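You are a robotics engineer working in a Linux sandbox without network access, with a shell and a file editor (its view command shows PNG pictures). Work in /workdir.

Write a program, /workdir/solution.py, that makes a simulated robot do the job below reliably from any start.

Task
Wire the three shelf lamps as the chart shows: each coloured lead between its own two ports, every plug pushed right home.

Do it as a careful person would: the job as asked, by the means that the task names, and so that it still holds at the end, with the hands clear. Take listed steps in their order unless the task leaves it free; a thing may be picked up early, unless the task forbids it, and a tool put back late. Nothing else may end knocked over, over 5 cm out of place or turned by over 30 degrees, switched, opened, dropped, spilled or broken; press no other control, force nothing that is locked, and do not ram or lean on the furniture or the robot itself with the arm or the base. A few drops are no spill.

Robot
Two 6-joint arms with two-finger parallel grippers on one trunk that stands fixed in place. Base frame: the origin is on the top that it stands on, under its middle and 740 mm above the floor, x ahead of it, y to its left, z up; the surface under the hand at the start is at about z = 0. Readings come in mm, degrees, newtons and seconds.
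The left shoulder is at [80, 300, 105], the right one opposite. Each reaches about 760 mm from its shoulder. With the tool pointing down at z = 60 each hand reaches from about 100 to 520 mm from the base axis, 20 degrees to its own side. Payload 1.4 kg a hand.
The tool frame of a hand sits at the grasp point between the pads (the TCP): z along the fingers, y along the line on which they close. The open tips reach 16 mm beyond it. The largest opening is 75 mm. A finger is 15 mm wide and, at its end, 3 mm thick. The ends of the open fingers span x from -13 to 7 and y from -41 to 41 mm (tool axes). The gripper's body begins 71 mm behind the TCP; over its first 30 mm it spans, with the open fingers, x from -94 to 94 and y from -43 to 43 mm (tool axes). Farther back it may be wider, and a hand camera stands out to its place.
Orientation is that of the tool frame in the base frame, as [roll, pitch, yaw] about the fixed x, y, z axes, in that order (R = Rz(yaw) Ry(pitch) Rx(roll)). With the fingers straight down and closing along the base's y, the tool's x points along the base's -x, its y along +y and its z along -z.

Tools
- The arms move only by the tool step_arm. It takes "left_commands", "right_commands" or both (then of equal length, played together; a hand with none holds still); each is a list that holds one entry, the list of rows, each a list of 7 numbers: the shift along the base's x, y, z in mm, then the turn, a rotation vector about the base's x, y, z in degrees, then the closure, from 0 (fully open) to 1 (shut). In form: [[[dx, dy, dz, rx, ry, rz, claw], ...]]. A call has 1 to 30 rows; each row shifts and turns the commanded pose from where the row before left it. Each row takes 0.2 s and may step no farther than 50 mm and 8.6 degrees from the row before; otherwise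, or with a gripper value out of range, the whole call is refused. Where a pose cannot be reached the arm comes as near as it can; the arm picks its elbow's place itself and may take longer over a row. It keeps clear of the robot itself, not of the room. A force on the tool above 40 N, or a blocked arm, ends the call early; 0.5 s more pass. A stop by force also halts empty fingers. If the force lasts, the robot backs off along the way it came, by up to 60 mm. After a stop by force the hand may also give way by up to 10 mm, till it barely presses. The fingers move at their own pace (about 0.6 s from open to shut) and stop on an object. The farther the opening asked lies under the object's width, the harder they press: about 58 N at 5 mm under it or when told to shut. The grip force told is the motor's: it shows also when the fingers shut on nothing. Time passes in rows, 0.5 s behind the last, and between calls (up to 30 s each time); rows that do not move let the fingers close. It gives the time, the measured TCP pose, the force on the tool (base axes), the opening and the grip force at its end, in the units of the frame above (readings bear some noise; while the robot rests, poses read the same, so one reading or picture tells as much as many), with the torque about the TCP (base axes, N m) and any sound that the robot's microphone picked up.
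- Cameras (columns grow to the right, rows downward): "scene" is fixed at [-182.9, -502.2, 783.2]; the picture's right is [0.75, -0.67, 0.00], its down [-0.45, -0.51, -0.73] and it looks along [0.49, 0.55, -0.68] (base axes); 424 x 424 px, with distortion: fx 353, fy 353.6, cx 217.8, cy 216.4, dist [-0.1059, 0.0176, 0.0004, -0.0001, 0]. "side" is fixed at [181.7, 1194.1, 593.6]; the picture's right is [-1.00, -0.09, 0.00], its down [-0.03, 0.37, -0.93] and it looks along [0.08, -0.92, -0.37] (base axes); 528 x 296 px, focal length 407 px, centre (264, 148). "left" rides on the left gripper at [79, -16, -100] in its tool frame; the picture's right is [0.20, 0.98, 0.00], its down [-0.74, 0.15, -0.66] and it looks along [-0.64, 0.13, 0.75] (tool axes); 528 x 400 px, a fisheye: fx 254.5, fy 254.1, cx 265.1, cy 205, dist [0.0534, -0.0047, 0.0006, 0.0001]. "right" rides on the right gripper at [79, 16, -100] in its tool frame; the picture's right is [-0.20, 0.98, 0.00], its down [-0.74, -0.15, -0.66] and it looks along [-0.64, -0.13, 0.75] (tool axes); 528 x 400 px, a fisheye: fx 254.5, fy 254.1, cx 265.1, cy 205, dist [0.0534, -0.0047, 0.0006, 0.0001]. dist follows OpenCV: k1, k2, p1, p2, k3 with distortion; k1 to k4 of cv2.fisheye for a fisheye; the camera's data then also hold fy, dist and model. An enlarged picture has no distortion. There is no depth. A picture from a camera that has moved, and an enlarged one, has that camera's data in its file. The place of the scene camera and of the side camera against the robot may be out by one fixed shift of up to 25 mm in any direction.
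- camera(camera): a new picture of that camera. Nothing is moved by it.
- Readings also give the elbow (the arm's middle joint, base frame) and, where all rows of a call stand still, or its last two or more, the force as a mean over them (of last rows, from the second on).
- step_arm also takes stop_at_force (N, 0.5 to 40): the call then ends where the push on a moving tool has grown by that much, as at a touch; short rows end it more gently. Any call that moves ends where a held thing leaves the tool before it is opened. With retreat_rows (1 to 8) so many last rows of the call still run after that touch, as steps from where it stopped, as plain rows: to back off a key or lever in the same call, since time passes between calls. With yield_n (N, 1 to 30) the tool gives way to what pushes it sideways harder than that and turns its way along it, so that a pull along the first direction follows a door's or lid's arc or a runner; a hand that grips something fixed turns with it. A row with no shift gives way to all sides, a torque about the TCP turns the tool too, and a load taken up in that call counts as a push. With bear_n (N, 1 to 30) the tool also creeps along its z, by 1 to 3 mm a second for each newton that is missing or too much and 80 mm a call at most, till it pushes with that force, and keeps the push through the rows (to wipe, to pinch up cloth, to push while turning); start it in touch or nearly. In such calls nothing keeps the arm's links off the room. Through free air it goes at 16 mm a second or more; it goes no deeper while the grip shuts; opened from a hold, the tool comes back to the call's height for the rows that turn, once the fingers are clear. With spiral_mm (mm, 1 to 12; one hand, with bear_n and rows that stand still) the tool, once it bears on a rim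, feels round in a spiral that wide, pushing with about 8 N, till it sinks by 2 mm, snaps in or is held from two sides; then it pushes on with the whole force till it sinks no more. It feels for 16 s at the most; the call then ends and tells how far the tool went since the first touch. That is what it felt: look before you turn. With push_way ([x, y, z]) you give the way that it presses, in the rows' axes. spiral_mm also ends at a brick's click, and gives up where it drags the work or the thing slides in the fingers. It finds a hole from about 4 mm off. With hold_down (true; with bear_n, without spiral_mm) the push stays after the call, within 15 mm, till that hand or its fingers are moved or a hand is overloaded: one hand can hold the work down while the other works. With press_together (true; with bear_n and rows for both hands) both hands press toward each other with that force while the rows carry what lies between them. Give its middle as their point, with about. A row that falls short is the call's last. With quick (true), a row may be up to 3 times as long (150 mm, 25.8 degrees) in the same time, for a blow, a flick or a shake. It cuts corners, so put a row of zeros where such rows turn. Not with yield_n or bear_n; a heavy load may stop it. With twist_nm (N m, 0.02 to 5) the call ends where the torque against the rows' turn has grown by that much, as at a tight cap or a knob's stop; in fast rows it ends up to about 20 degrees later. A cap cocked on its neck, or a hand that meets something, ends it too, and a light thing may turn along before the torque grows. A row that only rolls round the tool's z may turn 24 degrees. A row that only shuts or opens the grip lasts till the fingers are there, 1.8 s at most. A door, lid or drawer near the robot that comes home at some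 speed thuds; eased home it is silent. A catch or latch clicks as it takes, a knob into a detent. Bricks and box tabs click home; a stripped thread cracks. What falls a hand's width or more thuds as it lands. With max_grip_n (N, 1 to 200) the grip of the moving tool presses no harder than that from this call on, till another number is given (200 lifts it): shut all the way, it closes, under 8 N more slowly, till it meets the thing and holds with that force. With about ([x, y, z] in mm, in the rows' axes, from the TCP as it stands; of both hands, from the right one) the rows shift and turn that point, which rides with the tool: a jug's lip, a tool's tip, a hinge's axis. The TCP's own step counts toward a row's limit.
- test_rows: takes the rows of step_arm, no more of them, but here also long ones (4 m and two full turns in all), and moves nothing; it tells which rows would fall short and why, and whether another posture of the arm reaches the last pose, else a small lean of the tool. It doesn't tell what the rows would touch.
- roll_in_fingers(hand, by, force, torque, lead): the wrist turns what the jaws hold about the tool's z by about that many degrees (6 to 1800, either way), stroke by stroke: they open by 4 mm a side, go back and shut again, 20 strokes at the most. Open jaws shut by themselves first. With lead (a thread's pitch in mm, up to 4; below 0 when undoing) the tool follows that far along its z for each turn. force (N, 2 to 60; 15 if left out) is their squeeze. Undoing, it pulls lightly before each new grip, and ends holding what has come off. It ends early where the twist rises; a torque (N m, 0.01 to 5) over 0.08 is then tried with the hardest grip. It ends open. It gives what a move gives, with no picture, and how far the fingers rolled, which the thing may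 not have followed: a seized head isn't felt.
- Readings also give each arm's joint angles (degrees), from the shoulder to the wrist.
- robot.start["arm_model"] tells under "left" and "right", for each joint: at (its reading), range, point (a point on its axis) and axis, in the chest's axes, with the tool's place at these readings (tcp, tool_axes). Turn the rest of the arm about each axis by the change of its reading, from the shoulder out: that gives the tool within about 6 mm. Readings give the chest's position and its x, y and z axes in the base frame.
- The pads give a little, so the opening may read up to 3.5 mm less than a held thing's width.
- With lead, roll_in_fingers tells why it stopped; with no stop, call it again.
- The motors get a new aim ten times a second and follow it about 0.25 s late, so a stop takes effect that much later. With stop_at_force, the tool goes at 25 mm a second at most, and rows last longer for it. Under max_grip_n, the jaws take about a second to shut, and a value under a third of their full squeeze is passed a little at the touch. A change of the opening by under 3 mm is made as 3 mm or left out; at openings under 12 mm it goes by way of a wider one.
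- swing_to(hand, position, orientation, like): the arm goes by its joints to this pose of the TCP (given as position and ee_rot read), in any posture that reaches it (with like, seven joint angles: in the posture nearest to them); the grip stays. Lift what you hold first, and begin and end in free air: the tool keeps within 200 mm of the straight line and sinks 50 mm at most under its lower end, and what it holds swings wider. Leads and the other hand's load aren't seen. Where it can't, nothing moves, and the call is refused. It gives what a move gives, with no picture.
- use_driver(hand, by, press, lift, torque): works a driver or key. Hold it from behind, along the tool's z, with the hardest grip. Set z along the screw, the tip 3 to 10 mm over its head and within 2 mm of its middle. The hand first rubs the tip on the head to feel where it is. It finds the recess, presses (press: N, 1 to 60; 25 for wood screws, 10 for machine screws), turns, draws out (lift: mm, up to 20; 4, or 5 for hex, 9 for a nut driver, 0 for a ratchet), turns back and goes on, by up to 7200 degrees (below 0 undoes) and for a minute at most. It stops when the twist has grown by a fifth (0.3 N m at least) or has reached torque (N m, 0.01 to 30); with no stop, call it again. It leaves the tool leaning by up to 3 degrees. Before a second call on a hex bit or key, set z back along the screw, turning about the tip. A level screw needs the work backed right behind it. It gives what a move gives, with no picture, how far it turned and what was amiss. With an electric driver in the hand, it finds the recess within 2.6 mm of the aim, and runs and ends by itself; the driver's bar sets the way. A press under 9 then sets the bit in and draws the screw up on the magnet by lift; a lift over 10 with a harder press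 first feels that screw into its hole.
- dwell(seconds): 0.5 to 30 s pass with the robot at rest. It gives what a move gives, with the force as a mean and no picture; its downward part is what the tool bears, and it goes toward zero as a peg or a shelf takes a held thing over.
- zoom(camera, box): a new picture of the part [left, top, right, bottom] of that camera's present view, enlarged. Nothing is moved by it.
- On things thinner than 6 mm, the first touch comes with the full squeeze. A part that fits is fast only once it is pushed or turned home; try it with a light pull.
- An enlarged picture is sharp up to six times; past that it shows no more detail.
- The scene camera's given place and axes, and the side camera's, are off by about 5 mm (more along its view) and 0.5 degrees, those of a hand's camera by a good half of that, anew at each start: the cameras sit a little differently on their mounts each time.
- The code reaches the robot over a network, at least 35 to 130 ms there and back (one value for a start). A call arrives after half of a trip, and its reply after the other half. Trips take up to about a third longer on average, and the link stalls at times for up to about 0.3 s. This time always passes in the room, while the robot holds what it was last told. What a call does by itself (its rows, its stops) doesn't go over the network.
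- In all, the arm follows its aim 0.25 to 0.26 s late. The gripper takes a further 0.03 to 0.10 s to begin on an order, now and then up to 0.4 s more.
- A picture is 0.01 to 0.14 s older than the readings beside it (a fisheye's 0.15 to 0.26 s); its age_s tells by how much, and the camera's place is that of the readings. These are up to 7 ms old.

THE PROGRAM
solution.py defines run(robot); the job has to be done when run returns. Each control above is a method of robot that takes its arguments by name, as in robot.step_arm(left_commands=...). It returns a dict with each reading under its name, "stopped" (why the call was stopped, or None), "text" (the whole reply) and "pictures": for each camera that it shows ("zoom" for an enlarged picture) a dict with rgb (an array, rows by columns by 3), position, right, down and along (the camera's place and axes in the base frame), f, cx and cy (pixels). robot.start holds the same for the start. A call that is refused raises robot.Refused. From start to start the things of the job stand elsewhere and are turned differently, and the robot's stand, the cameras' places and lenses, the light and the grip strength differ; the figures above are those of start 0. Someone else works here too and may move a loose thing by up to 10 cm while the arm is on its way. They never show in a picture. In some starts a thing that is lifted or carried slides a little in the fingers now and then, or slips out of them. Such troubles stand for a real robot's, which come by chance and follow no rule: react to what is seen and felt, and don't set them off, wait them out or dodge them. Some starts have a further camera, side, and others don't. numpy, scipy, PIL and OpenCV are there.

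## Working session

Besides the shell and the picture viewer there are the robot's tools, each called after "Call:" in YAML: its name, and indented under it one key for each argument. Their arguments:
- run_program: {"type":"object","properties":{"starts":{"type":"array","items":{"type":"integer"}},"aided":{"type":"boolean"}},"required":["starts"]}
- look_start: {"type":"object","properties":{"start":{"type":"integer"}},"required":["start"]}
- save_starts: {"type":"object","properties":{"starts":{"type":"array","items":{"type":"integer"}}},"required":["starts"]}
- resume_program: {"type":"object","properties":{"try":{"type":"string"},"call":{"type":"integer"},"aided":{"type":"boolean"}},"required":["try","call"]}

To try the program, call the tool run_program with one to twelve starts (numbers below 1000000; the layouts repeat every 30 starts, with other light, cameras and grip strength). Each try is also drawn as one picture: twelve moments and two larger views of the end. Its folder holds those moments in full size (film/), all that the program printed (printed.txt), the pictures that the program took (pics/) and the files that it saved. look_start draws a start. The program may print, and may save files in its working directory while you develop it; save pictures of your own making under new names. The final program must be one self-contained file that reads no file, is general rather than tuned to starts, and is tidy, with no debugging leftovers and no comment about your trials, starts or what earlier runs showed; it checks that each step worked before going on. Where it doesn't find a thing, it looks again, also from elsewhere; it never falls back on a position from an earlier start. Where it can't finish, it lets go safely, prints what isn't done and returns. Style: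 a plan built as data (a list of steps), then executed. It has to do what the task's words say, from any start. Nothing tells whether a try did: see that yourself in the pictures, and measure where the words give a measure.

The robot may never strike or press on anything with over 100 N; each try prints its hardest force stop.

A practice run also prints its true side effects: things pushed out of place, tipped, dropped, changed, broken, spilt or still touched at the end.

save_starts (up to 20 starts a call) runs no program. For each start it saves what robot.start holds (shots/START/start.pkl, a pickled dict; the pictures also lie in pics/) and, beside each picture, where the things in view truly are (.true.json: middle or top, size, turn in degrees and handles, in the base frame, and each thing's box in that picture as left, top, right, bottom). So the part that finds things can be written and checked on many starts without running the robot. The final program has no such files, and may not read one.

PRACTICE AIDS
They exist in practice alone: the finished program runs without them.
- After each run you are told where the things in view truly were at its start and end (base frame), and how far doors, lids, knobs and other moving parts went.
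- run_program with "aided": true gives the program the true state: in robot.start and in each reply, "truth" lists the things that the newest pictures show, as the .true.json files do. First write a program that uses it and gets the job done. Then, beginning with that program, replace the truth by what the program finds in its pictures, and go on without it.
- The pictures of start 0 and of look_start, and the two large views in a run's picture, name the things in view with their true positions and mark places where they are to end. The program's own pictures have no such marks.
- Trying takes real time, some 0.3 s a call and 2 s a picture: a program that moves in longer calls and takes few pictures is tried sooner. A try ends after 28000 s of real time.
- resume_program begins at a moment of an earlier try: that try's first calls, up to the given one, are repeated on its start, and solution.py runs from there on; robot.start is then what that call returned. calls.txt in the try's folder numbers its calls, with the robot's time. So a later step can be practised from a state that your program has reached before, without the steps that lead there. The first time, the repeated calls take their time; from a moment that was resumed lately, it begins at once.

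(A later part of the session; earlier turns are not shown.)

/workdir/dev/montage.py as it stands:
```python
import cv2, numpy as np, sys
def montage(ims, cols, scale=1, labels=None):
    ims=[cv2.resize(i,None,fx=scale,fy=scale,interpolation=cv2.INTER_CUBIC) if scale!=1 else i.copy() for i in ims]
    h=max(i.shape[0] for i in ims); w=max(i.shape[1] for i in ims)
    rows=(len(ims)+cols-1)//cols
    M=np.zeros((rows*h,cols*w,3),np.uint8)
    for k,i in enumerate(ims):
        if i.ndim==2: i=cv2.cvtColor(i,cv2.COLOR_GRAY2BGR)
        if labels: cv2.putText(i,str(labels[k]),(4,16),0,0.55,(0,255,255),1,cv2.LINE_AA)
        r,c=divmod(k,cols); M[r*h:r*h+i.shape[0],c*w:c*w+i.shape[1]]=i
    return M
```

```bash
cd /workdir; sed -n 1,330p src/h_job.py
```

```text
# ---------------------------------------------------------------- ways to take a plug

LEANS = (35, 41, 28, 47, 22)        # forward leans of the tool with which a plug can be put in
OPEN = 28.0
HOME = 0.6                          # a plug that stands out by more than this is pressed again
# `along` is where the pads take the plug behind its front face, `tips` their height over the table.
Pinch = namedtuple("Pinch", "along gap tips")
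Grasp = namedtuple("Grasp", "arm lean backward direct")
PINCHES = {Pinch(along, gap, tips): abs(along - 16) / 3 + 1.5 * (gap < OPEN) + 5 * (tips > 3)
           for along in (16, 19, 13, 22, 10, 7) for gap in (OPEN, 20) for tips in (2.5, 5.3)}
PLAIN = min(PINCHES, key=PINCHES.get)


def best_pinch(low, high):
    """The pinch that keeps the fingers best off the cables around a plug, or None if none does."""
    x, y = AROUND[..., 0], np.abs(AROUND[..., 1])
    costs = {}
    for pinch, cost in PINCHES.items():
        fingers = (np.abs(x + pinch.along + 1) < 9) & (y < pinch.gap / 2 + 4)
        under, on_top = (low & fingers).sum(), (low & fingers & (y < 4)).any()
        costs[pinch] = cost + under * (0.5 if pinch.tips < 3 or on_top else 0.01) + 0.5 * (high & fingers).sum()
    pinch = min(costs, key=costs.get)
    note("  pinch", pinch, round(costs[pinch], 1))  #dbg
    return pinch if costs[pinch] < 20 else None


def grasp_pose(frame, grasp, pinch):
    """The tool's pose that has the ends of its pads on a plug that lies in this frame."""
    heading = heading_of(frame) + 180 * grasp.backward
    tool = leaning((0, 0, 0), heading, grasp.lean)
    corners = carry(tool, FINGER_OUTLINE[1:3])
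    lowest = corners[corners[:, 2].argmin()]
    touch = lowest + turn(Z * heading) @ X * np.sign(grasp.lean) * 2 if grasp.lean else corners.mean(0)
    place = carry(frame, -X * pinch.along) - touch
    return shifted(tool, [*place[:2], frame[2, 3] - AXIS_Z + pinch.tips - lowest[2]])


# ---------------------------------------------------------------- the job

class Job:
    def __init__(self, robot):
        self.robot = robot
        self.arms = [Arm(robot, side) for side in ("left", "right")]
        self.active = None
        self.table = {}             # the table's tint in each camera
        self.wiring = {}            # port: the colour that the chart asks for
        self.seated = set()         # ports that have their plug
        self.checked = set()        # ports whose plug was seen to be home since a lead was last touched
        self.sightings = []         # loose plugs
        self.last_seen = {}         # colour: where a loose plug was before it went out of sight
        self.carried = None         # the colour in the hand
        self.failures, self.pressed = Counter(), Counter()

    def ends(self, colour):
        """The two ports of a lead, the left one first."""
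        return [port for port in PORTS if self.wiring[port] == colour]

    def tied(self):
        return {self.wiring[port] for port in self.seated}

    # ---- moving about

    def go(self, arm, goal, gap=None, height=75):
        """Take an arm to a pose. Only one arm is out at a time."""
        if self.active not in (None, arm):
            self.park()
        self.active, arm.bias = arm, np.clip(arm.bias, -0.6, 0.6)
        path = route(arm, goal, self.seated, height)
        arm.play(arm.led(path) + path[-1:], gap)

    def park(self):
        arm = self.active
        if arm is not None:
            self.go(arm, arm.own_side((265, 330, 125), 0, 8), height=110)
        self.active = None

    def hover(self, arm, tool, gap):
        """Bring the open fingers over a grasp, and take a picture from there."""
        above = shifted(tool, Z * 25)
        self.go(arm, above, gap, 85)
        if np.linalg.norm(arm.tool()[:3, 3] - above[:3, 3]) > 7:
            arm.settle(above, 4)
        self.observe(arm)

    def descend(self, arm, tool):
        arm.move(shifted(tool, Z * 18), 8)
        arm.move(shifted(tool, Z * 3), 6)
        arm.settle(tool)
        note("  down", arm.tool()[:3, 3] - tool[:3, 3])  #dbg
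        if np.abs(arm.tool()[:3, 3] - tool[:3, 3]).max() > 6:
            raise Trouble("the fingers did not get down to the lead")

    def let_go(self, arm):
        arm.held = self.carried = None
        arm.grip(OPEN - 4)
        arm.move(shifted(arm.tool(), [-6, 0, 40]), 15)

    def nearest_arms(self, *places):
        def stretch(arm):
            shoulder = carry(arm.base(), arm.chain.points[0])
            return max(distance(place, shoulder) for place in places) - 80 * (arm is self.active)
        return sorted(self.arms, key=stretch)

    def first_in_reach(self, choices, gap):
        """Go to the first of these arms and poses that can be reached. Gives the arm, or None."""
        for arm, tool in choices:
            if stance(arm, tool, gap, self.seated, 10) is not None:
                self.go(arm, tool, gap, 100)
                return arm
        return None

    # ---- seeing

    def masked(self, view):
        """Leave the seated plugs out of a picture."""
        for port in self.seated:
            ends = port_place(port) - X * np.array([[3], [BODY + 6]])
            if ((ends - view.frame[:3, 3]) @ view.frame[:3, 2] > 20).all():
                a, b = np.clip(view.project(ends), -3000, 3000).astype(int).tolist()
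                cv2.line(view.hidden, a, b, 1, max(1, int(15 * view.scale(ends).max())))
        return view

    def observe(self, arm, spread=(4, 4, 4, 1, 1, 1), reaches=(8, 5, 3, 2)):
        """Take a picture, and put the arm's idea of its own place right by the board in it."""
        view = self.masked(arm.look())
        fix = fit_board(view, view.frame, [port for port in PORTS if port not in self.seated], reaches, spread)
        view.fixed = fix is not None and fix.share > 0.5
        note("  fix", fix and twist_of(inverse(view.frame) @ fix.frame), fix and round(fix.share, 2), fix and len(fix.ports))  #dbg
        if view.fixed:
            arm.learn(fix, arm.joints)
            view.frame = arm.tool() @ arm.mount
        keep(view, "w", arm)  #dbg
        return view

    def close_up(self, arm, place, width):
        view = arm.zoom(place, width)
        view.maps = colour_maps(view, self.table[arm.side])
        return view

    def scan(self, arm):
        """Note the loose plugs in a new picture from above. Gives the picture."""
        view = self.observe(arm)
        self.table[arm.side] = table_tint(view)
        view.maps = colour_maps(view, self.table[arm.side])
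        view.plugs = [plug for plug in find_plugs(view, view.maps, COLOURS) if plug.score > 0.62]
        for old in list(self.sightings):
            around = carry(old.frame, [(20, 0, 0), (-55, 0, 0), (-13, 20, 0), (-13, -20, 0)])
            if any(plug.colour == old.colour and distance(plug.middle, old.middle) < 30 for plug in view.plugs):
                self.sightings.remove(old)
            elif view.shows(view.project(around)).all() and view.scale(old.middle) > 0.9:
                self.sightings.remove(old)
                self.last_seen[old.colour] = old.middle
        self.sightings = view.plugs + self.sightings
        note("  seen", *[f"{p.colour[:3]}{p.frame[:2, 3]}{heading_of(p.frame):.0f}/{p.score:.2f}" for p in view.plugs])  #dbg
        return view

    def loose(self, colour):
        """The likeliest sightings of this colour, no more than there can be."""
        plugs = sorted((plug for plug in self.sightings if plug.colour == colour), key=lambda plug: plug.score < 0.75)
        return plugs[:sum(port not in self.seated for port in self.ends(colour))]

    def look_down_on(self, spot):
        """Bring a camera as steeply over a spot as it gets, and scan. Gives None if none gets there."""
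        choices = []
        for rank, arm in enumerate(self.nearest_arms(spot)):
            out = spot - carry(arm.base(), arm.chain.points[0])
            for heading, (lean, beyond) in product((0, np.degrees(np.arctan2(out[1], out[0]))), (
                    (-14, 5), (-7, 15), (0, 28), (0, 55), (0, 90), (8, 100), (18, 150))):
                tool = leaning((0, 0, 100), heading, lean)
                place = spot - turn(Z * heading) @ X * beyond - (tool @ arm.mount)[:3, 3]
                tool = shifted(tool, [min(place[0], -35), place[1], 0])
                choices.append((distance((tool @ arm.mount)[:3, 3], spot) + 40 * rank + 0.3 * abs(heading), arm, tool))
        arm = self.first_in_reach((choice[1:] for choice in sorted(choices, key=lambda choice: choice[0])), 60)
        return arm and self.scan(arm)

    # ---- first steps

    def find_board(self, arm):
        """Learn where the board stands and how the camera sits on the hand."""
        for place in (None, (350, 260, 130), (350, 130, 130), (330, 380, 150)):
            if place is not None:
                self.go(arm, arm.own_side(place, 0, 10), 75)
            view, joints = arm.look(4), arm.joints
            fix = search_board(view)
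            note(arm.side, "board", fix and fix.frame[:3, 3], fix and round(fix.share, 2))  #dbg
            if fix is not None and fix.share > 0.6:
                arm.stand = shifted(arm.stand, (fix.frame - view.frame)[:3, 3] * [1, 1, 0])
                break
        else:
            raise Trouble(f"the {arm.side} camera does not find the board")
        fits = []
        for place in ((250, 300, 125), (250, 200, 140), (280, 400, 140)):
            self.go(arm, arm.own_side(place, 0, 0), 75)
            fits.append(fit_mount(View(self.robot.camera(camera=arm.side)["pictures"][arm.side]), camera_mount(arm.side)))
            note(arm.side, "mount", twist_of(inverse(camera_mount(arm.side)) @ fits[-1][0]), fits[-1][1])  #dbg
            if fits[-1][1] > 0.7:
                break
        arm.mount = max(fits, key=lambda fit: fit[1])[0]
        arm.learn(fix, joints)

    def survey(self, arm):
        """Learn the arm's own errors from views of the board, and look for the plugs on its side."""
        fixed = 0
        for place, heading, lean in (((320, 240, 90), -20, 30), ((330, 110, 70), 25, 35),
                                     ((330, 200, 100), 0, 20), ((320, 300, 80), 0, 35)):
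            if fixed < 2:
                self.go(arm, arm.own_side(place, heading, lean), 60)
                fixed += self.observe(arm, (8, 8, 8, 2, 2, 2), (14, 10, 6, 4, 3, 2)).fixed
        if fixed < 2:
            raise Trouble(f"the {arm.side} camera has lost the board")
        for place in ((270, 60, 125), (270, 310, 125)):
            self.go(arm, arm.own_side(place, 0, 3))
            self.scan(arm)
        note(arm.side, "errors", arm.errors)  #dbg

    def read_chart(self):
        readings = Counter()
        for place, heading, lean in (((360, 125, 190), -20, 80), ((370, 60, 180), -20, 85), ((380, 180, 190), -35, 85)):
            for arm in sorted(self.arms, key=lambda arm: arm is not self.active):
                self.go(arm, arm.own_side(place, heading, lean), 75)
                view = arm.zoom(CHART_FOOT + 150 * CHART_UP, 620)
                keep(view, "z", arm)  #dbg
                readings += chart_readings(view)
                note("  chart", [(" ".join(c[:3] for c in k), n) for k, n in readings.most_common(2)])  #dbg
                for colours, count in readings.most_common(1):
                    if count >= 15 and count > 0.8 * readings.total():
                        self.wiring = dict(zip(PORTS, colours))
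                        return
        raise Trouble("the chart could not be read")

    # ---- in which order

    def clash(self, first, later):
        """What speaks against wiring the first of these leads while the later one still lies loose.

        Its plugs should not lie among the other's cables, and its hoop should not come to lie on the
        other's plugs, nor round them, least of all if the two leads belong far apart.
        """
        ours, theirs = ([PORTS[port] for port in self.ends(colour)] for colour in (first, later))
        apart = ramp(max(ours[1] - theirs[0], theirs[1] - ours[0]), 30, 120)
        depths = np.array([hoop_depth(self.ends(first), plug.middle) for plug in self.loose(later)])
        cost = 2 * bell(depths, 25).sum() + (0, 1 + 6 * apart, 0.3 + 3 * apart)[(depths > 0).sum()]
        for plug, other in product(self.loose(first), self.loose(later)):
            back, side, _ = carry(inverse(other.frame), plug.middle)
            cost += 1.5 * (-230 < back < 0) * bell(side, 18)
        setbacks = [sum(self.failures[port] for port in self.ends(colour)) for colour in (first, later)]
        return cost + 1.5 * max(0, setbacks[0] - setbacks[1]) + 3 * (later in self.tied())

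    def open_ports(self):
        """The ports that still want a plug, lead by lead. The plug that is ahead on a lead's way goes first."""
        wanted = [port for port in PORTS if port not in self.seated]
        colours = list(dict.fromkeys(self.wiring[port] for port in wanted))
        clashes = {pair: self.clash(*pair) for pair in permutations(colours, 2)}
        ports = []
        for colour in min(permutations(colours), key=lambda order: sum(clashes[pair] for pair in combinations(order, 2))):
            ends = [port for port in self.ends(colour) if port in wanted]
            leftward = sum(PORTS[port] - plug.middle[1] for port, plug in product(ends, self.loose(colour))) > 0
            ports += ends if leftward else ends[::-1]
        return ports

    # ---- taking a plug

    def locate(self, port):
        """A loose plug for this port, freshly seen from close above, and the cables around it.

        The left plug is kept for the left port, so that the lead gets no loop.
        """
        colour, tried = self.wiring[port], []
        side = (1 if port == self.ends(colour)[0] else -1) * (1 if self.failures[port] % 4 < 3 else -1)
        grid = [np.array([x, y, 0.]) for x in (-130, -250) for y in range(-450, 451, 180)]
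        for _ in range(18):
            centre = self.last_seen.get(colour, port_place(port))
            known = [plug.middle for plug in sorted(self.loose(colour), key=lambda plug: -side * plug.middle[1])]
            spots = [spot for spot in known if all(distance(spot, old) > 15 for old in tried)] + [
                spot for spot in sorted(grid, key=lambda spot: distance(spot, centre))
                if all(distance(spot, old) > 50 for old in tried)]
            if not spots:
                break
            spot = spots[0]
            tried.append(spot)
            view = self.look_down_on(spot)
            near = [plug for plug in view.plugs if plug.colour == colour and distance(plug.middle, spot) < 30] if view else []
            for plug in near:
                close = self.close_up(self.active, plug.middle, 100)
                frame, score = refind_plug(close, plug.frame, colour)
                cables = cables_around(close, frame, colour, self.tied())
                keep(close, "t", self.active, plug=frame, guess=plug.frame, colour=colour, cables=cables, tied=self.tied(), table=self.table[self.active.side])  #dbg
                note("  top", frame[:2, 3], round(heading_of(frame)), round(score, 2), cables[0].sum(), cables[1].sum())  #dbg
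                if score > 0.55:
                    plug.frame = frame
                    return plug, cables
                self.sightings.remove(plug)
                self.last_seen[colour] = plug.middle
        raise Hidden(f"no loose {colour} plug was found")

    def fits(self, arm, held, port, room=2):
        """Whether this arm can put a plug that it holds like this into the port."""
        return all(stance(arm, seated_frame(port, depth) @ inverse(held), OPEN, self.seated, room) is not None
                   for depth in (0, -30))

    def grasps(self, frame, pinch, port):
        """The ways to take a plug that lies like this, those that lead straight to the port first."""
        arms = self.nearest_arms(frame[:3, 3], port_place(port))
        direct = [Grasp(arm, lean, False, True) for leans in (LEANS[:3], LEANS[3:]) for arm in arms for lean in leans]
        others = [Grasp(arm, lean, backward, False) for arm in arms for lean in (20, 0, 35, -20, -35)
                  for backward in (False, True)]
        for grasp in direct + others:
            tool = grasp_pose(frame, grasp, pinch)
            if all(stance(grasp.arm, shifted(tool, Z * up), pinch.gap, self.seated) is not None for up in (0, 70)) and (
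                    not grasp.direct or self.fits(grasp.arm, inverse(tool) @ frame, port, 4)):
                yield grasp

    def pinch_plug(self, arm, frame, colour):
        """Shut the fingers on the plug that lies between them, and note how it sits there."""
        view = arm.zoom(middle_of(frame), 55)
        closer, share = fit_plug(view, frame, colour, (3, 3, 1, 0.01, 1.5, 5))
        keep(view, "g", arm, plug=closer, guess=frame, colour=colour)  #dbg
        held = inverse(arm.tool()) @ (closer if share > 0.5 else frame)
        along, across = unit(held[:3, 0] * [1, 0, 1]), np.sign(held[1, 1]) * Y
        arm.held = pose(held[:3, 3] * [1, 0, 1], np.column_stack([along, across, np.cross(along, across)]))
        arm.grip(0)
        note("  shut", arm.opening, "plug", twist_of(inverse(frame) @ closer), round(share, 2))  #dbg
        if not 9 < arm.opening < 12.8:
            raise Trouble(f"the fingers did not shut on the {colour} plug alone")

    def take(self, plug, grasp, pinch):
        arm, frame = grasp.arm, plug.frame
        self.hover(arm, grasp_pose(frame, grasp, pinch), pinch.gap)
```

```bash
cd /workdir; sed -n 331,620p src/h_job.py
```

```text
        view = self.close_up(arm, middle_of(frame), 70)
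        seen, score = refind_plug(view, frame, plug.colour)
        keep(view, "v", arm, plug=seen, guess=frame, colour=plug.colour, table=self.table[arm.side])  #dbg
        note("  hover", twist_of(inverse(frame) @ seen), round(score, 2))  #dbg
        if score < 0.35:
            raise Trouble(f"the {plug.colour} plug is no longer there")
        frame = blend(frame, seen, 0.7) if score > 0.6 else frame
        self.descend(arm, grasp_pose(frame, grasp, pinch))
        self.pinch_plug(arm, frame, plug.colour)
        self.carried = plug.colour
        self.sightings = [old for old in self.sightings if old.colour != plug.colour or distance(old.middle, plug.middle) > 25]

    def lift_clear(self, arm, cables):
        """Lift the held plug, first drawing it back from under any cable that lies over its front."""
        x, y = AROUND[..., 0], AROUND[..., 1]
        over = x[np.any(cables, 0) & (np.abs(y) < 5) & (x > carry(inverse(arm.held), 16 * Z)[0]) & (x < BARREL + 5)]
        first = BARREL + 6 - over.min() if len(over) > 8 else 0
        down, back = arm.tool(), -(arm.tool() @ arm.held)[:3, 0] * [1, 1, 0]
        for drawn in (first, first + 25):
            if drawn:
                note("  draw out", drawn)  #dbg
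                arm.move(shifted(down, back * drawn + Z * 3), 8)
            arm.move(shifted(down, back * drawn + Z * 35), 12)
            view = self.measure_hold(arm)
            if not cable_on_top(view, arm.tool() @ arm.held, self.carried, self.tied()):
                return
            note("  cable on top")  #dbg
            arm.move(shifted(down, back * drawn + Z * 3), 10)
        raise Trouble(f"another cable lies over the {self.carried} plug")

    def measure_hold(self, arm):
        """Put right how the plug sits in the fingers, where it may have slid. Gives the picture."""
        if arm.opening < 8:
            raise Trouble(f"the {self.carried} plug slipped out")
        guess = arm.tool() @ arm.held
        view, best = self.close_up(arm, middle_of(guess), 55), 0.5
        for slide, sink, tilt in ((0, 0, 0), (-5, 0, 0), (5, 0, 0), (0, -3, 0), (0, 0, 10), (0, 0, -10)):
            start = guess @ pose((slide - BODY / 2, 0, sink), turn(Y * tilt)) @ pose(X * BODY / 2)
            frame, share = fit_plug(view, start, self.carried, (2, 0.7, 2, 0.01, 3, 1.5))
            if share > best:
                arm.held, best = inverse(arm.tool()) @ frame, share + 0.1
            if best > 0.85:
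                break
        keep(view, "h", arm, plug=arm.tool() @ arm.held, guess=guess, colour=self.carried, table=self.table[arm.side])  #dbg
        note("  hold", twist_of(inverse(guess) @ arm.tool() @ arm.held), round(best - 0.1, 2))  #dbg
        return view

    # ---- putting it down

    def lay_aside(self, arm, port):
        """Lay the held plug on a free spot from which it can be taken straight to its port."""
        colour, goal, here = self.carried, port_place(port), (arm.tool() @ arm.held)[:3, 3]
        anchors = [port_place(end) for end in self.ends(colour) if end in self.seated]
        hoops = [self.ends(other) for other in self.tied() - {colour}]

        def cost(frame):
            middle = middle_of(frame)
            crowd = sum(bell(distance(middle, plug.middle), 35) for plug in self.sightings)
            crowd += sum(bell(hoop_depth(ends, middle), 25) for ends in hoops)
            return 0.3 * distance(middle, goal) + 0.3 * distance(middle, here) + abs(heading_of(frame)) + 150 * crowd

        frames = [lying((x, y), heading) for x in (-100, -130, -165, -200) for y in np.arange(-300, 301, 30) + goal[1]
                  for heading in range(-150, 181, 30) if all(distance(np.array([x, y]), end) < 290 for end in anchors)]
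        choice = None
        for frame in sorted(frames, key=cost)[:500]:
            tool = shifted(frame, Z * 2) @ inverse(arm.held)
            if all(stance(arm, shifted(tool, Z * up), OPEN, self.seated, 6) is not None for up in (0, 70)):
                direct = any(grasp.direct for grasp in islice(self.grasps(frame, PLAIN, port), 1))
                choice = (frame, tool) if direct or choice is None else choice
                if direct:
                    break
        if choice is None:
            raise Trouble(f"there is no place for the {colour} plug")
        frame, tool = choice
        note("  lay", frame[:2, 3], round(heading_of(frame)))  #dbg
        self.go(arm, shifted(tool, Z * 20), height=85)
        arm.move(shifted(tool, Z * 2), 5)
        self.let_go(arm)
        self.sightings.insert(0, Plug(colour, frame, 1))

    def drag(self, colour, spot):
        """Pull a plug that can't be taken out into the open by its own cable."""
        pinch = Pinch(0, 20, 0.5)
        anchors = [port_place(end) for end in self.ends(colour) if end in self.seated]
        for behind in (50, 110, 0):
            view = self.look_down_on(spot - behind * X)
            for frame, shift in pulls(view, colour, spot, self.tied())[:60] if view else ():
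                place = frame[:3, 3]
                if any(distance(place + shift, end) > max(distance(place, end) + 15, 340 - distance(place, spot))
                       for end in anchors):
                    continue
                for arm, lean, backward in product(self.nearest_arms(place), (0, 20), (False, True)):
                    tool = grasp_pose(frame, Grasp(arm, lean, backward, False), pinch)
                    if all(stance(arm, shifted(tool, by + Z * up), OPEN, self.seated) is not None
                           for by in (0 * shift, shift) for up in (0, 70)):
                        note("  drag", place[:2], round(heading_of(frame)), shift)  #dbg
                        self.hover(arm, tool, pinch.gap)
                        self.descend(arm, tool)
                        arm.grip(0)
                        note("  shut", arm.opening)  #dbg
                        if arm.opening < 0.5:
                            raise Trouble(f"the fingers missed the {colour} cable")
                        arm.move(shifted(tool, shift + Z * 4), 8)
                        self.let_go(arm)
                        self.last_seen[colour] = spot + shift
                        return
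        raise Trouble(f"the {colour} lead has no free stretch")

    # ---- putting it in

    def line_up(self, arm, port, offset):
        """Run the plug's tip up to the hole until it gets there in line. Gives the joints and their lead."""
        goal = seated_frame(port, -BARREL - 3) @ pose(offset) @ inverse(arm.held)
        end, start = (arm.joints_for(shifted(goal, -back * X), arm.joints) for back in (0, 12))
        if end is None or start is None:
            raise Trouble(f"the {arm.side} arm can't reach {port}")
        way = np.where(end >= start, 1.0, -1.0)
        start = end - way * np.maximum(np.abs(end - start), 0.7)
        lead = 0.8 * way * FRICTION
        for run_up in range(6):
            arm.play([start + lead - 1.6 * way * FRICTION] * 3 + list(np.linspace(start, end, 7) + lead))
            miss = carry(arm.tool() @ arm.held, X * BARREL) - port_place(port) - offset
            note("  line", miss)  #dbg
            if np.hypot(*miss[1:]) < 0.8 + 0.15 * run_up and abs(miss[0] + 3) < 2.5:
                break
            lead += (0.75 if run_up == 0 else 0.5) * np.clip(end - arm.joints, -2, 2)
        return end, lead

    def press(self, arm, home, lead, forces):
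        """Press the held plug straight in with these forces, and ease off. Gives whether it snapped."""
        text = ""
        try:
            text += arm.play([home + lead + arm.strain(home, X * force) for force in forces])
            arm.play([home + arm.strain(home, X * force) for force in (18, 12, 6, 2, 0)])
        except Stopped as stop:
            text += stop.text
        note("  pressed", (arm.tool() @ arm.held)[:3, 3], "snap" in text)  #dbg
        return "snap" in text

    def push_in(self, arm, port, offset):
        """One try at the hole. Gives whether the plug snapped home."""
        end, lead = self.line_up(arm, port, offset)
        home = arm.joints_for(seated_frame(port, -2) @ pose(offset) @ inverse(arm.held), end)
        if home is None:
            raise Trouble(f"the {arm.side} arm can't reach {port}")
        snapped = "snap" in arm.play(list(np.linspace(end, home, 8)[1:] + lead) + [
            home + lead / 2 + arm.strain(home, X * force) for force in np.linspace(1, 8, 6)])
        note("  touch", (arm.tool() @ arm.held)[:3, 3] - port_place(port))  #dbg
        for forces in ((11, 14, 17, 20, 22, 24), (8, 14, 19, 23, 26, 28)):
            snapped |= self.press(arm, home, lead / 2, forces)
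            if snapped or (arm.tool() @ arm.held)[0, 3] < -7:
                break
        return snapped

    def insert(self, arm, port):
        """Carry the held plug to its port, close along the board where the hoops are low, and put it in."""
        taken, tool = arm.held, arm.tool()
        ahead = shifted(tool, [max(0, -80 - tool[0, 3]), 0, 90 - tool[2, 3]])
        if any(hoop_depth(self.ends(other), tool[:3, 3]) > -30 for other in self.tied() - {self.carried}):
            if stance(arm, ahead, OPEN, self.seated, 10) is not None:
                self.go(arm, ahead, height=90)
        front = seated_frame(port, -BARREL - 14)
        self.go(arm, front @ inverse(arm.held), height=90)
        for offset in np.array(((0, 0, 0), (0, 0, 0), (0, 0, 2), (0, 0, -2), (0, 2, 0), (0, -2, 0)), float):
            arm.move(front @ inverse(arm.held), 6)
            arm.settle(front @ inverse(arm.held), 3, 2)
            self.observe(arm)
            self.measure_hold(arm)
            if not self.fits(arm, arm.held, port):
                tip = pose(carry(arm.held, X * BARREL), taken[:3, :3]) @ pose(-X * BARREL)
                if np.linalg.norm(turn_of((inverse(tip) @ arm.held)[:3, :3])) > 8 or not self.fits(arm, tip, port, 1):
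                    raise Trouble(f"the {self.carried} plug has slid too far in the fingers")
                arm.held = tip
            if self.push_in(arm, port, offset):
                self.seated.add(port)
                self.let_go(arm)
                return
        raise Trouble(f"the {self.carried} plug did not go into {port}")

    def connect(self, port):
        """Put a plug of the chart's colour into this port."""
        colour, drag_first = self.wiring[port], self.failures[port] % 2 == 0 and self.failures[port] > 0
        self.checked.clear()
        for _ in range(5):
            try:
                plug, cables = self.locate(port)
            except Hidden:
                self.drag(colour, self.last_seen.get(colour, port_place(port) - 60 * X))
                continue
            pinch = best_pinch(*cables)
            grasp = pinch and next(self.grasps(plug.frame, pinch, port), None)
            note("  grasp", grasp and (grasp.arm.side, grasp[1:]))  #dbg
            if grasp is None or drag_first:
                drag_first = False
                self.drag(colour, plug.middle)
                continue
            self.take(plug, grasp, pinch)
            self.lift_clear(grasp.arm, cables)
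            if grasp.direct:
                return self.insert(grasp.arm, port)
            self.lay_aside(grasp.arm, port)
        raise Trouble(f"the {colour} plug could not be taken")

    # ---- checking

    def overlook(self, port, elsewhere):
        """Bring a camera over a port, in line with the face of its box. Gives the arm."""
        def flaw(choice):
            arm, tool = choice
            camera = tool @ arm.mount
            across, down, along = carry(inverse(camera), port_place(port))
            ray = port_place(port) - camera[:3, 3]
            unseen = not (-0.7 * along < down < -0.08 * along and abs(across) < 0.5 * along)
            stay = 3 * (arm is self.active) + 5 * (tool is here)
            return 100 * unseen + 60 * abs(unit(ray)[0]) + np.linalg.norm(ray) / 20 - stay

        here = self.active and self.active.tool()
        choices = [(arm, leaning(np.array([x, PORTS[port], z]) + turn(Z * heading) @ X * ahead, heading, lean))
                   for arm, x, z, heading, lean, ahead in product(
                       self.arms, (-40, -25, -10, 15), (105, 130, 160), (90, -90, 60, -60), (0, 15, 30), (25, -25))]
        if elsewhere:
            choices = [(arm, tool) for arm, tool in choices if np.linalg.norm((tool - here)[:3, 3]) > 40]
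        elif self.active and flaw((self.active, here)) < 12:
            return self.active
        arm = self.first_in_reach(sorted(choices, key=flaw), 20)
        if arm is None:
            raise Trouble(f"no camera gets over {port}")
        self.observe(arm)
        return arm

    def check(self, port):
        """See that the plug is in this port and right home, and press it again if it stands out."""
        colour = self.wiring[port]
        for elsewhere in (False, True):
            arm = self.overlook(port, elsewhere)
            view = self.close_up(arm, port_place(port) - 15 * X, 75)
            keep(view, "s", arm, port=port, colour=colour, table=self.table[arm.side])  #dbg
            out = stand_out(view, port, colour)
            note("  check", port, out if out is None else round(out, 2), np.round(view.fit[1:], 2).tolist(), view.frame[:3, 3] - port_place(port), true_depth(port))  #dbg
            if out is not None:
                break
        else:
            self.seated.discard(port)
            self.last_seen[colour] = port_place(port) - 80 * X
            raise Trouble(f"the {colour} plug has come out of {port}")
        if out < (2 * HOME if self.pressed[port] else HOME):
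            self.checked.add(port)
        else:
            self.pressed[port] += 1
            self.press_again(port, out)

    def press_again(self, port, out):
        frame, pinch = seated_frame(port, -out), Pinch(17, 24, 2.5)
        for arm, lean in product(self.nearest_arms(frame[:3, 3]), LEANS):
            tool = grasp_pose(frame, Grasp(arm, lean, False, True), pinch)
            if all(stance(arm, shifted(tool, by), pinch.gap, self.seated - {port}) is not None for by in (X * out, Z * 45)):
                self.checked.clear()
                self.hover(arm, tool, pinch.gap)
                self.descend(arm, tool)
                self.pinch_plug(arm, frame, self.wiring[port])
                home = arm.joints_for(shifted(arm.tool(), X * max(0, out - 2)), arm.joints)
                self.press(arm, arm.joints if home is None else home, 0, (2, 5, 8, 11, 14, 17, 20, 22, 24, 24))
                return self.let_go(arm)
        raise Trouble(f"no hand gets to the plug in {port}")

    # ---- after trouble

    def recover(self):
        """Lay down what is carried, and lift the hand clear."""
        arm = self.active
        if arm is None:
            return
        try:
            if self.carried is not None:
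                plug = arm.tool() @ arm.held
                self.last_seen[self.carried] = middle_of(plug)
                if arm.opening > 3 and plug[2, 3] > AXIS_Z + 8:
                    back = X * min(0, -90 - plug[0, 3])
                    arm.move(shifted(arm.tool(), back), 10)
                    self.last_seen[self.carried] += back
                    arm.move(shifted(arm.tool(), Z * max(AXIS_Z + 5 - plug[2, 3], 22 - arm.tool()[2, 3])), 8)
        except Trouble as trouble:
            print(trouble)
        try:
            if arm.tool()[2, 3] < 70 or arm.gap < 10:
                self.let_go(arm)
        except Trouble as trouble:
            print(trouble)
```

View /workdir/start0/pics/000_scene.png

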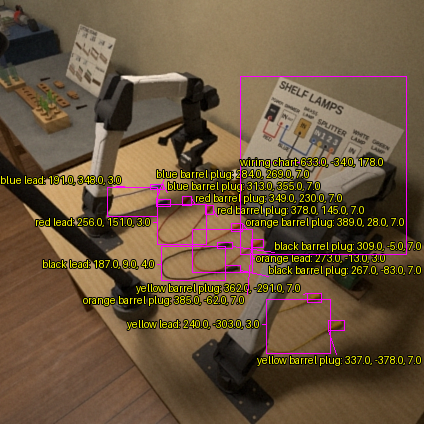

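```bash
cd /workdir; ls runs | tr '\n' ' '; cat dev/lg.sh; cat dev/mock.py; cat dev/u.py; cat dev/lay.py; cat dev/ms.py; ls runs/021_start0 | head -30
```

```text
003_start0 004_start0 005_start0 006_start0 007_start0 008_start0 009_start0 009_start3 010_start0 011_start0 012_start0 013_start0 014_start0 015_start0 016_start1 016_start11 016_start21 016_start25 016_start6 016_start7 017_start0 017_start7 018_start0 019_start0 020_start0 021_start0 021_start1 021_start11 021_start21 021_start25 021_start7 022_start1 022_start21 022_start7 023_start1 023_start21 024_start0 024_start1 024_start21 # lg.sh RUN_start [pattern]: short log
for d in /workdir/runs/$1; do echo "#### $(basename $d)"; grep -v ' pic ' $d/log.txt | grep -v ' fix \[.*\] 0\.[6-9]' | grep -v "~ [lr] \[.*\] $" | grep -Ev "${2:-ZZZ}" | sed 's/  */ /g; s/\[ /[/g' | cut -c1-170; done
from u import *
class R: pass
def arms_for(by, s=0):
    r=R(); r.start=pickle.load(open(f'/workdir/shots/{s}/start.pkl','rb')); out=[]
    for side in ('left','right'):
        a=Arm(r,side); a.stand=pose((-440.5,-by,0)); out.append(a)
    return out
def arm_at(run,n):
    v=ld(run,n); a=arms_for(0)[v.p['side']=='right']; a.mount=v.p['mount']; a.joints=v.p['joints']; a.held=v.p['held']; a.opening=a.gap=v.p['gap']
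    tool=v.frame@inverse(a.mount); d=(tool@inverse(a.chain.forward(a.joints)))
    a.stand=pose((tool[:3,3]-a.chain.forward(a.joints)[:3,3])*[1,1,0]); a.local_joints=a.joints; a.local=twist_of(inverse(a.modelled(a.joints,a.errors))@tool)
    return a,v
def parts(arm,joints,gap,taken=()):
    tool, base = arm.tool(joints), arm.base()
    fingers = carry(tool, np.vstack([on_finger(FINGER_SKIN, gap, sign) for sign in (1, -1)])); hand = carry(tool, HAND_SKIN); points = np.vstack([fingers, hand])
    low, high = np.array(FIXTURES).transpose(1, 0, 2)[:, :, None]
    room = np.linalg.norm(np.maximum(0, np.maximum(low - points, points - high)), axis=2).min(1)
    other = -1 if arm.side == "left" else 1
    posts = carry(base, [(60, 300, 0), (60, -300, 0), (0, 0, 0), (180, 330 * other, 0), (300, 330 * other, 0)])
    return dict(room=(room.min().round(1),room.argmin()),hand=hand[:,2].min().round(),posts=(np.linalg.norm(points[:, :2] - posts[:, None, :2], axis=2).min(1) - 70).round(),margin=round(arm.chain.margin(joints),1),joints=joints.round())
import sys,pickle,glob; sys.path.insert(0,'/workdir/dev')
import S
from S import *
from montage import montage
np.set_printoptions(precision=2,suppress=True,linewidth=200)
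def ld(run,n):
    p=pickle.load(open(glob.glob(f'/workdir/runs/{run}*/{n}.pkl')[0] if not n.endswith('.pkl') else n,'rb')); v=View(p,p['frame']); v.hidden=p['hidden'].astype(np.float32); v.p=p; return v
def bgr(v,g=.7): return np.ascontiguousarray((255*(v.rgb[...,::-1]/255.)**g).astype(np.uint8))
def dots(im,px,col=(0,255,0),r=1.,sc=1):
    for u in px: cv2.circle(im,tuple(np.clip((u+.5)*sc*16-8,-1e6,1e6).astype(int)),int(16*r),col,-1,cv2.LINE_AA,4)
    return im
def drawplug(im,v,plug,col=(0,255,0),sc=1,r=1.):
    cam=inverse(plug)@v.frame; return dots(im,v.project(plug_outline(cam[:3,3])[0],cam),col,r,sc)
def show(ims,cols=3,sc=1,names=None): cv2.imwrite('/workdir/dev/v.png',montage(ims,cols,sc,names))
COL=dict(red=(0,0,255),orange=(0,128,255),yellow=(0,255,255),blue=(255,0,0),black=(255,255,255))
def mapim(v,m,k=0):
    o=np.zeros(v.rgb.shape,np.float32)
    for c,col in COL.items(): o+=m[c][...,k,None]*np.array(col)*(.5 if c=='black' else 1)
    o=np.clip(o,0,255).astype(np.uint8); o[v.hidden>0]=(0,80,0); return o
from u import *
import json
BY=[25,-75,125,25,25,25,125,25,-75,-75,-25,-75,-25,-25,-75,-25,25,75,25,25,75,75,75,25,-75,25,25,25,75,25]
COL=dict(red=(0,0,220),blue=(220,80,0),black=(0,0,0),orange=(0,140,255),yellow=(0,210,210))
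W={"red": ("power out", "dimmer in"), "blue": ("dimmer out", "splitter in"),"black": ("brass lamp", "splitter 2"),"orange": ("splitter 3", "green lamp"),"yellow": ("splitter 1", "white lamp")}
def layout(s):
    L={}
    for t in json.load(open(f'/workdir/shots/{s}/pics/000_scene.true.json'))['things']:
        c=t['name'].split()[0]
        if 'plug' in t['name']: L.setdefault(c,{}).setdefault('plugs',[]).append(lying((t['centre'][0]-440.5,t['centre'][1]-BY[s]),t['yaw']+90)@pose((13,0,0)))
        elif 'lead' in t['name']: L.setdefault(c,{})['corners']=np.array(t['corners'])[:,:2]-[440.5,BY[s]]
    return L
if __name__=='__main__':
  ims=[]
  for s in range(30):
    k=.36; im=np.full((150,420,3),235,np.uint8); P=lambda p:(int(210-p[1]*k),int(12-p[0]*k))
    for c,ps in W.items():
        for p in ps: cv2.circle(im,P((10,PORTS[p])),4,COL[c],-1)
    for c,d in layout(s).items():
        if 'corners' in d: cv2.polylines(im,[np.array([P(q) for q in d['corners']])],True,COL[c],1,cv2.LINE_AA)
        for f in d.get('plugs',[]): cv2.line(im,P(carry(f,(10,0,0))),P(carry(f,(-36,0,0))),COL[c],4,cv2.LINE_AA)
    for y in (300,-300): cv2.circle(im,P((-380,y-BY[s])),14,(120,120,120),1)
    cv2.putText(im,str(s),(2,145),0,.5,(0,0,0)); im[-1]=0; im[:,-1]=0; ims.append(im)
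  cv2.imwrite('v.png',np.vstack([np.hstack(ims[i:i+3]) for i in range(0,30,3)]))
import sys,pickle,glob,cv2,numpy as np
sys.path.insert(0,'/workdir/dev')
from montage import montage
# usage: ms.py cols scale run_start/name ...
cols=int(sys.argv[1]); sc=float(sys.argv[2]); ims=[];names=[]
for a in sys.argv[3:]:
    d,n=a.split('/')
    for nn in n.split(','):
      for f in sorted(glob.glob(f'/workdir/runs/{d}/{nn}*.pkl')):
        p=pickle.load(open(f,'rb')); im=(255*(p['rgb'][...,::-1]/255.)**.7).astype(np.uint8)
        ims.append(im); names.append(f.split('start')[1][:-4])
cv2.imwrite('/workdir/dev/v.png',montage(ims,cols,sc,names))
001w.pkl
002w.pkl
003w.pkl
004w.pkl
005w.pkl
006w.pkl
007w.pkl
008w.pkl
009z.pkl
010w.pkl
011t.pkl
012w.pkl
013v.pkl
014g.pkl
015h.pkl
016w.pkl
017h.pkl
018w.pkl
019t.pkl
020w.pkl
021v.pkl
022g.pkl
023h.pkl
024w.pkl
025h.pkl
026w.pkl
027t.pkl
028w.pkl
029v.pkl
030g.pkl
```

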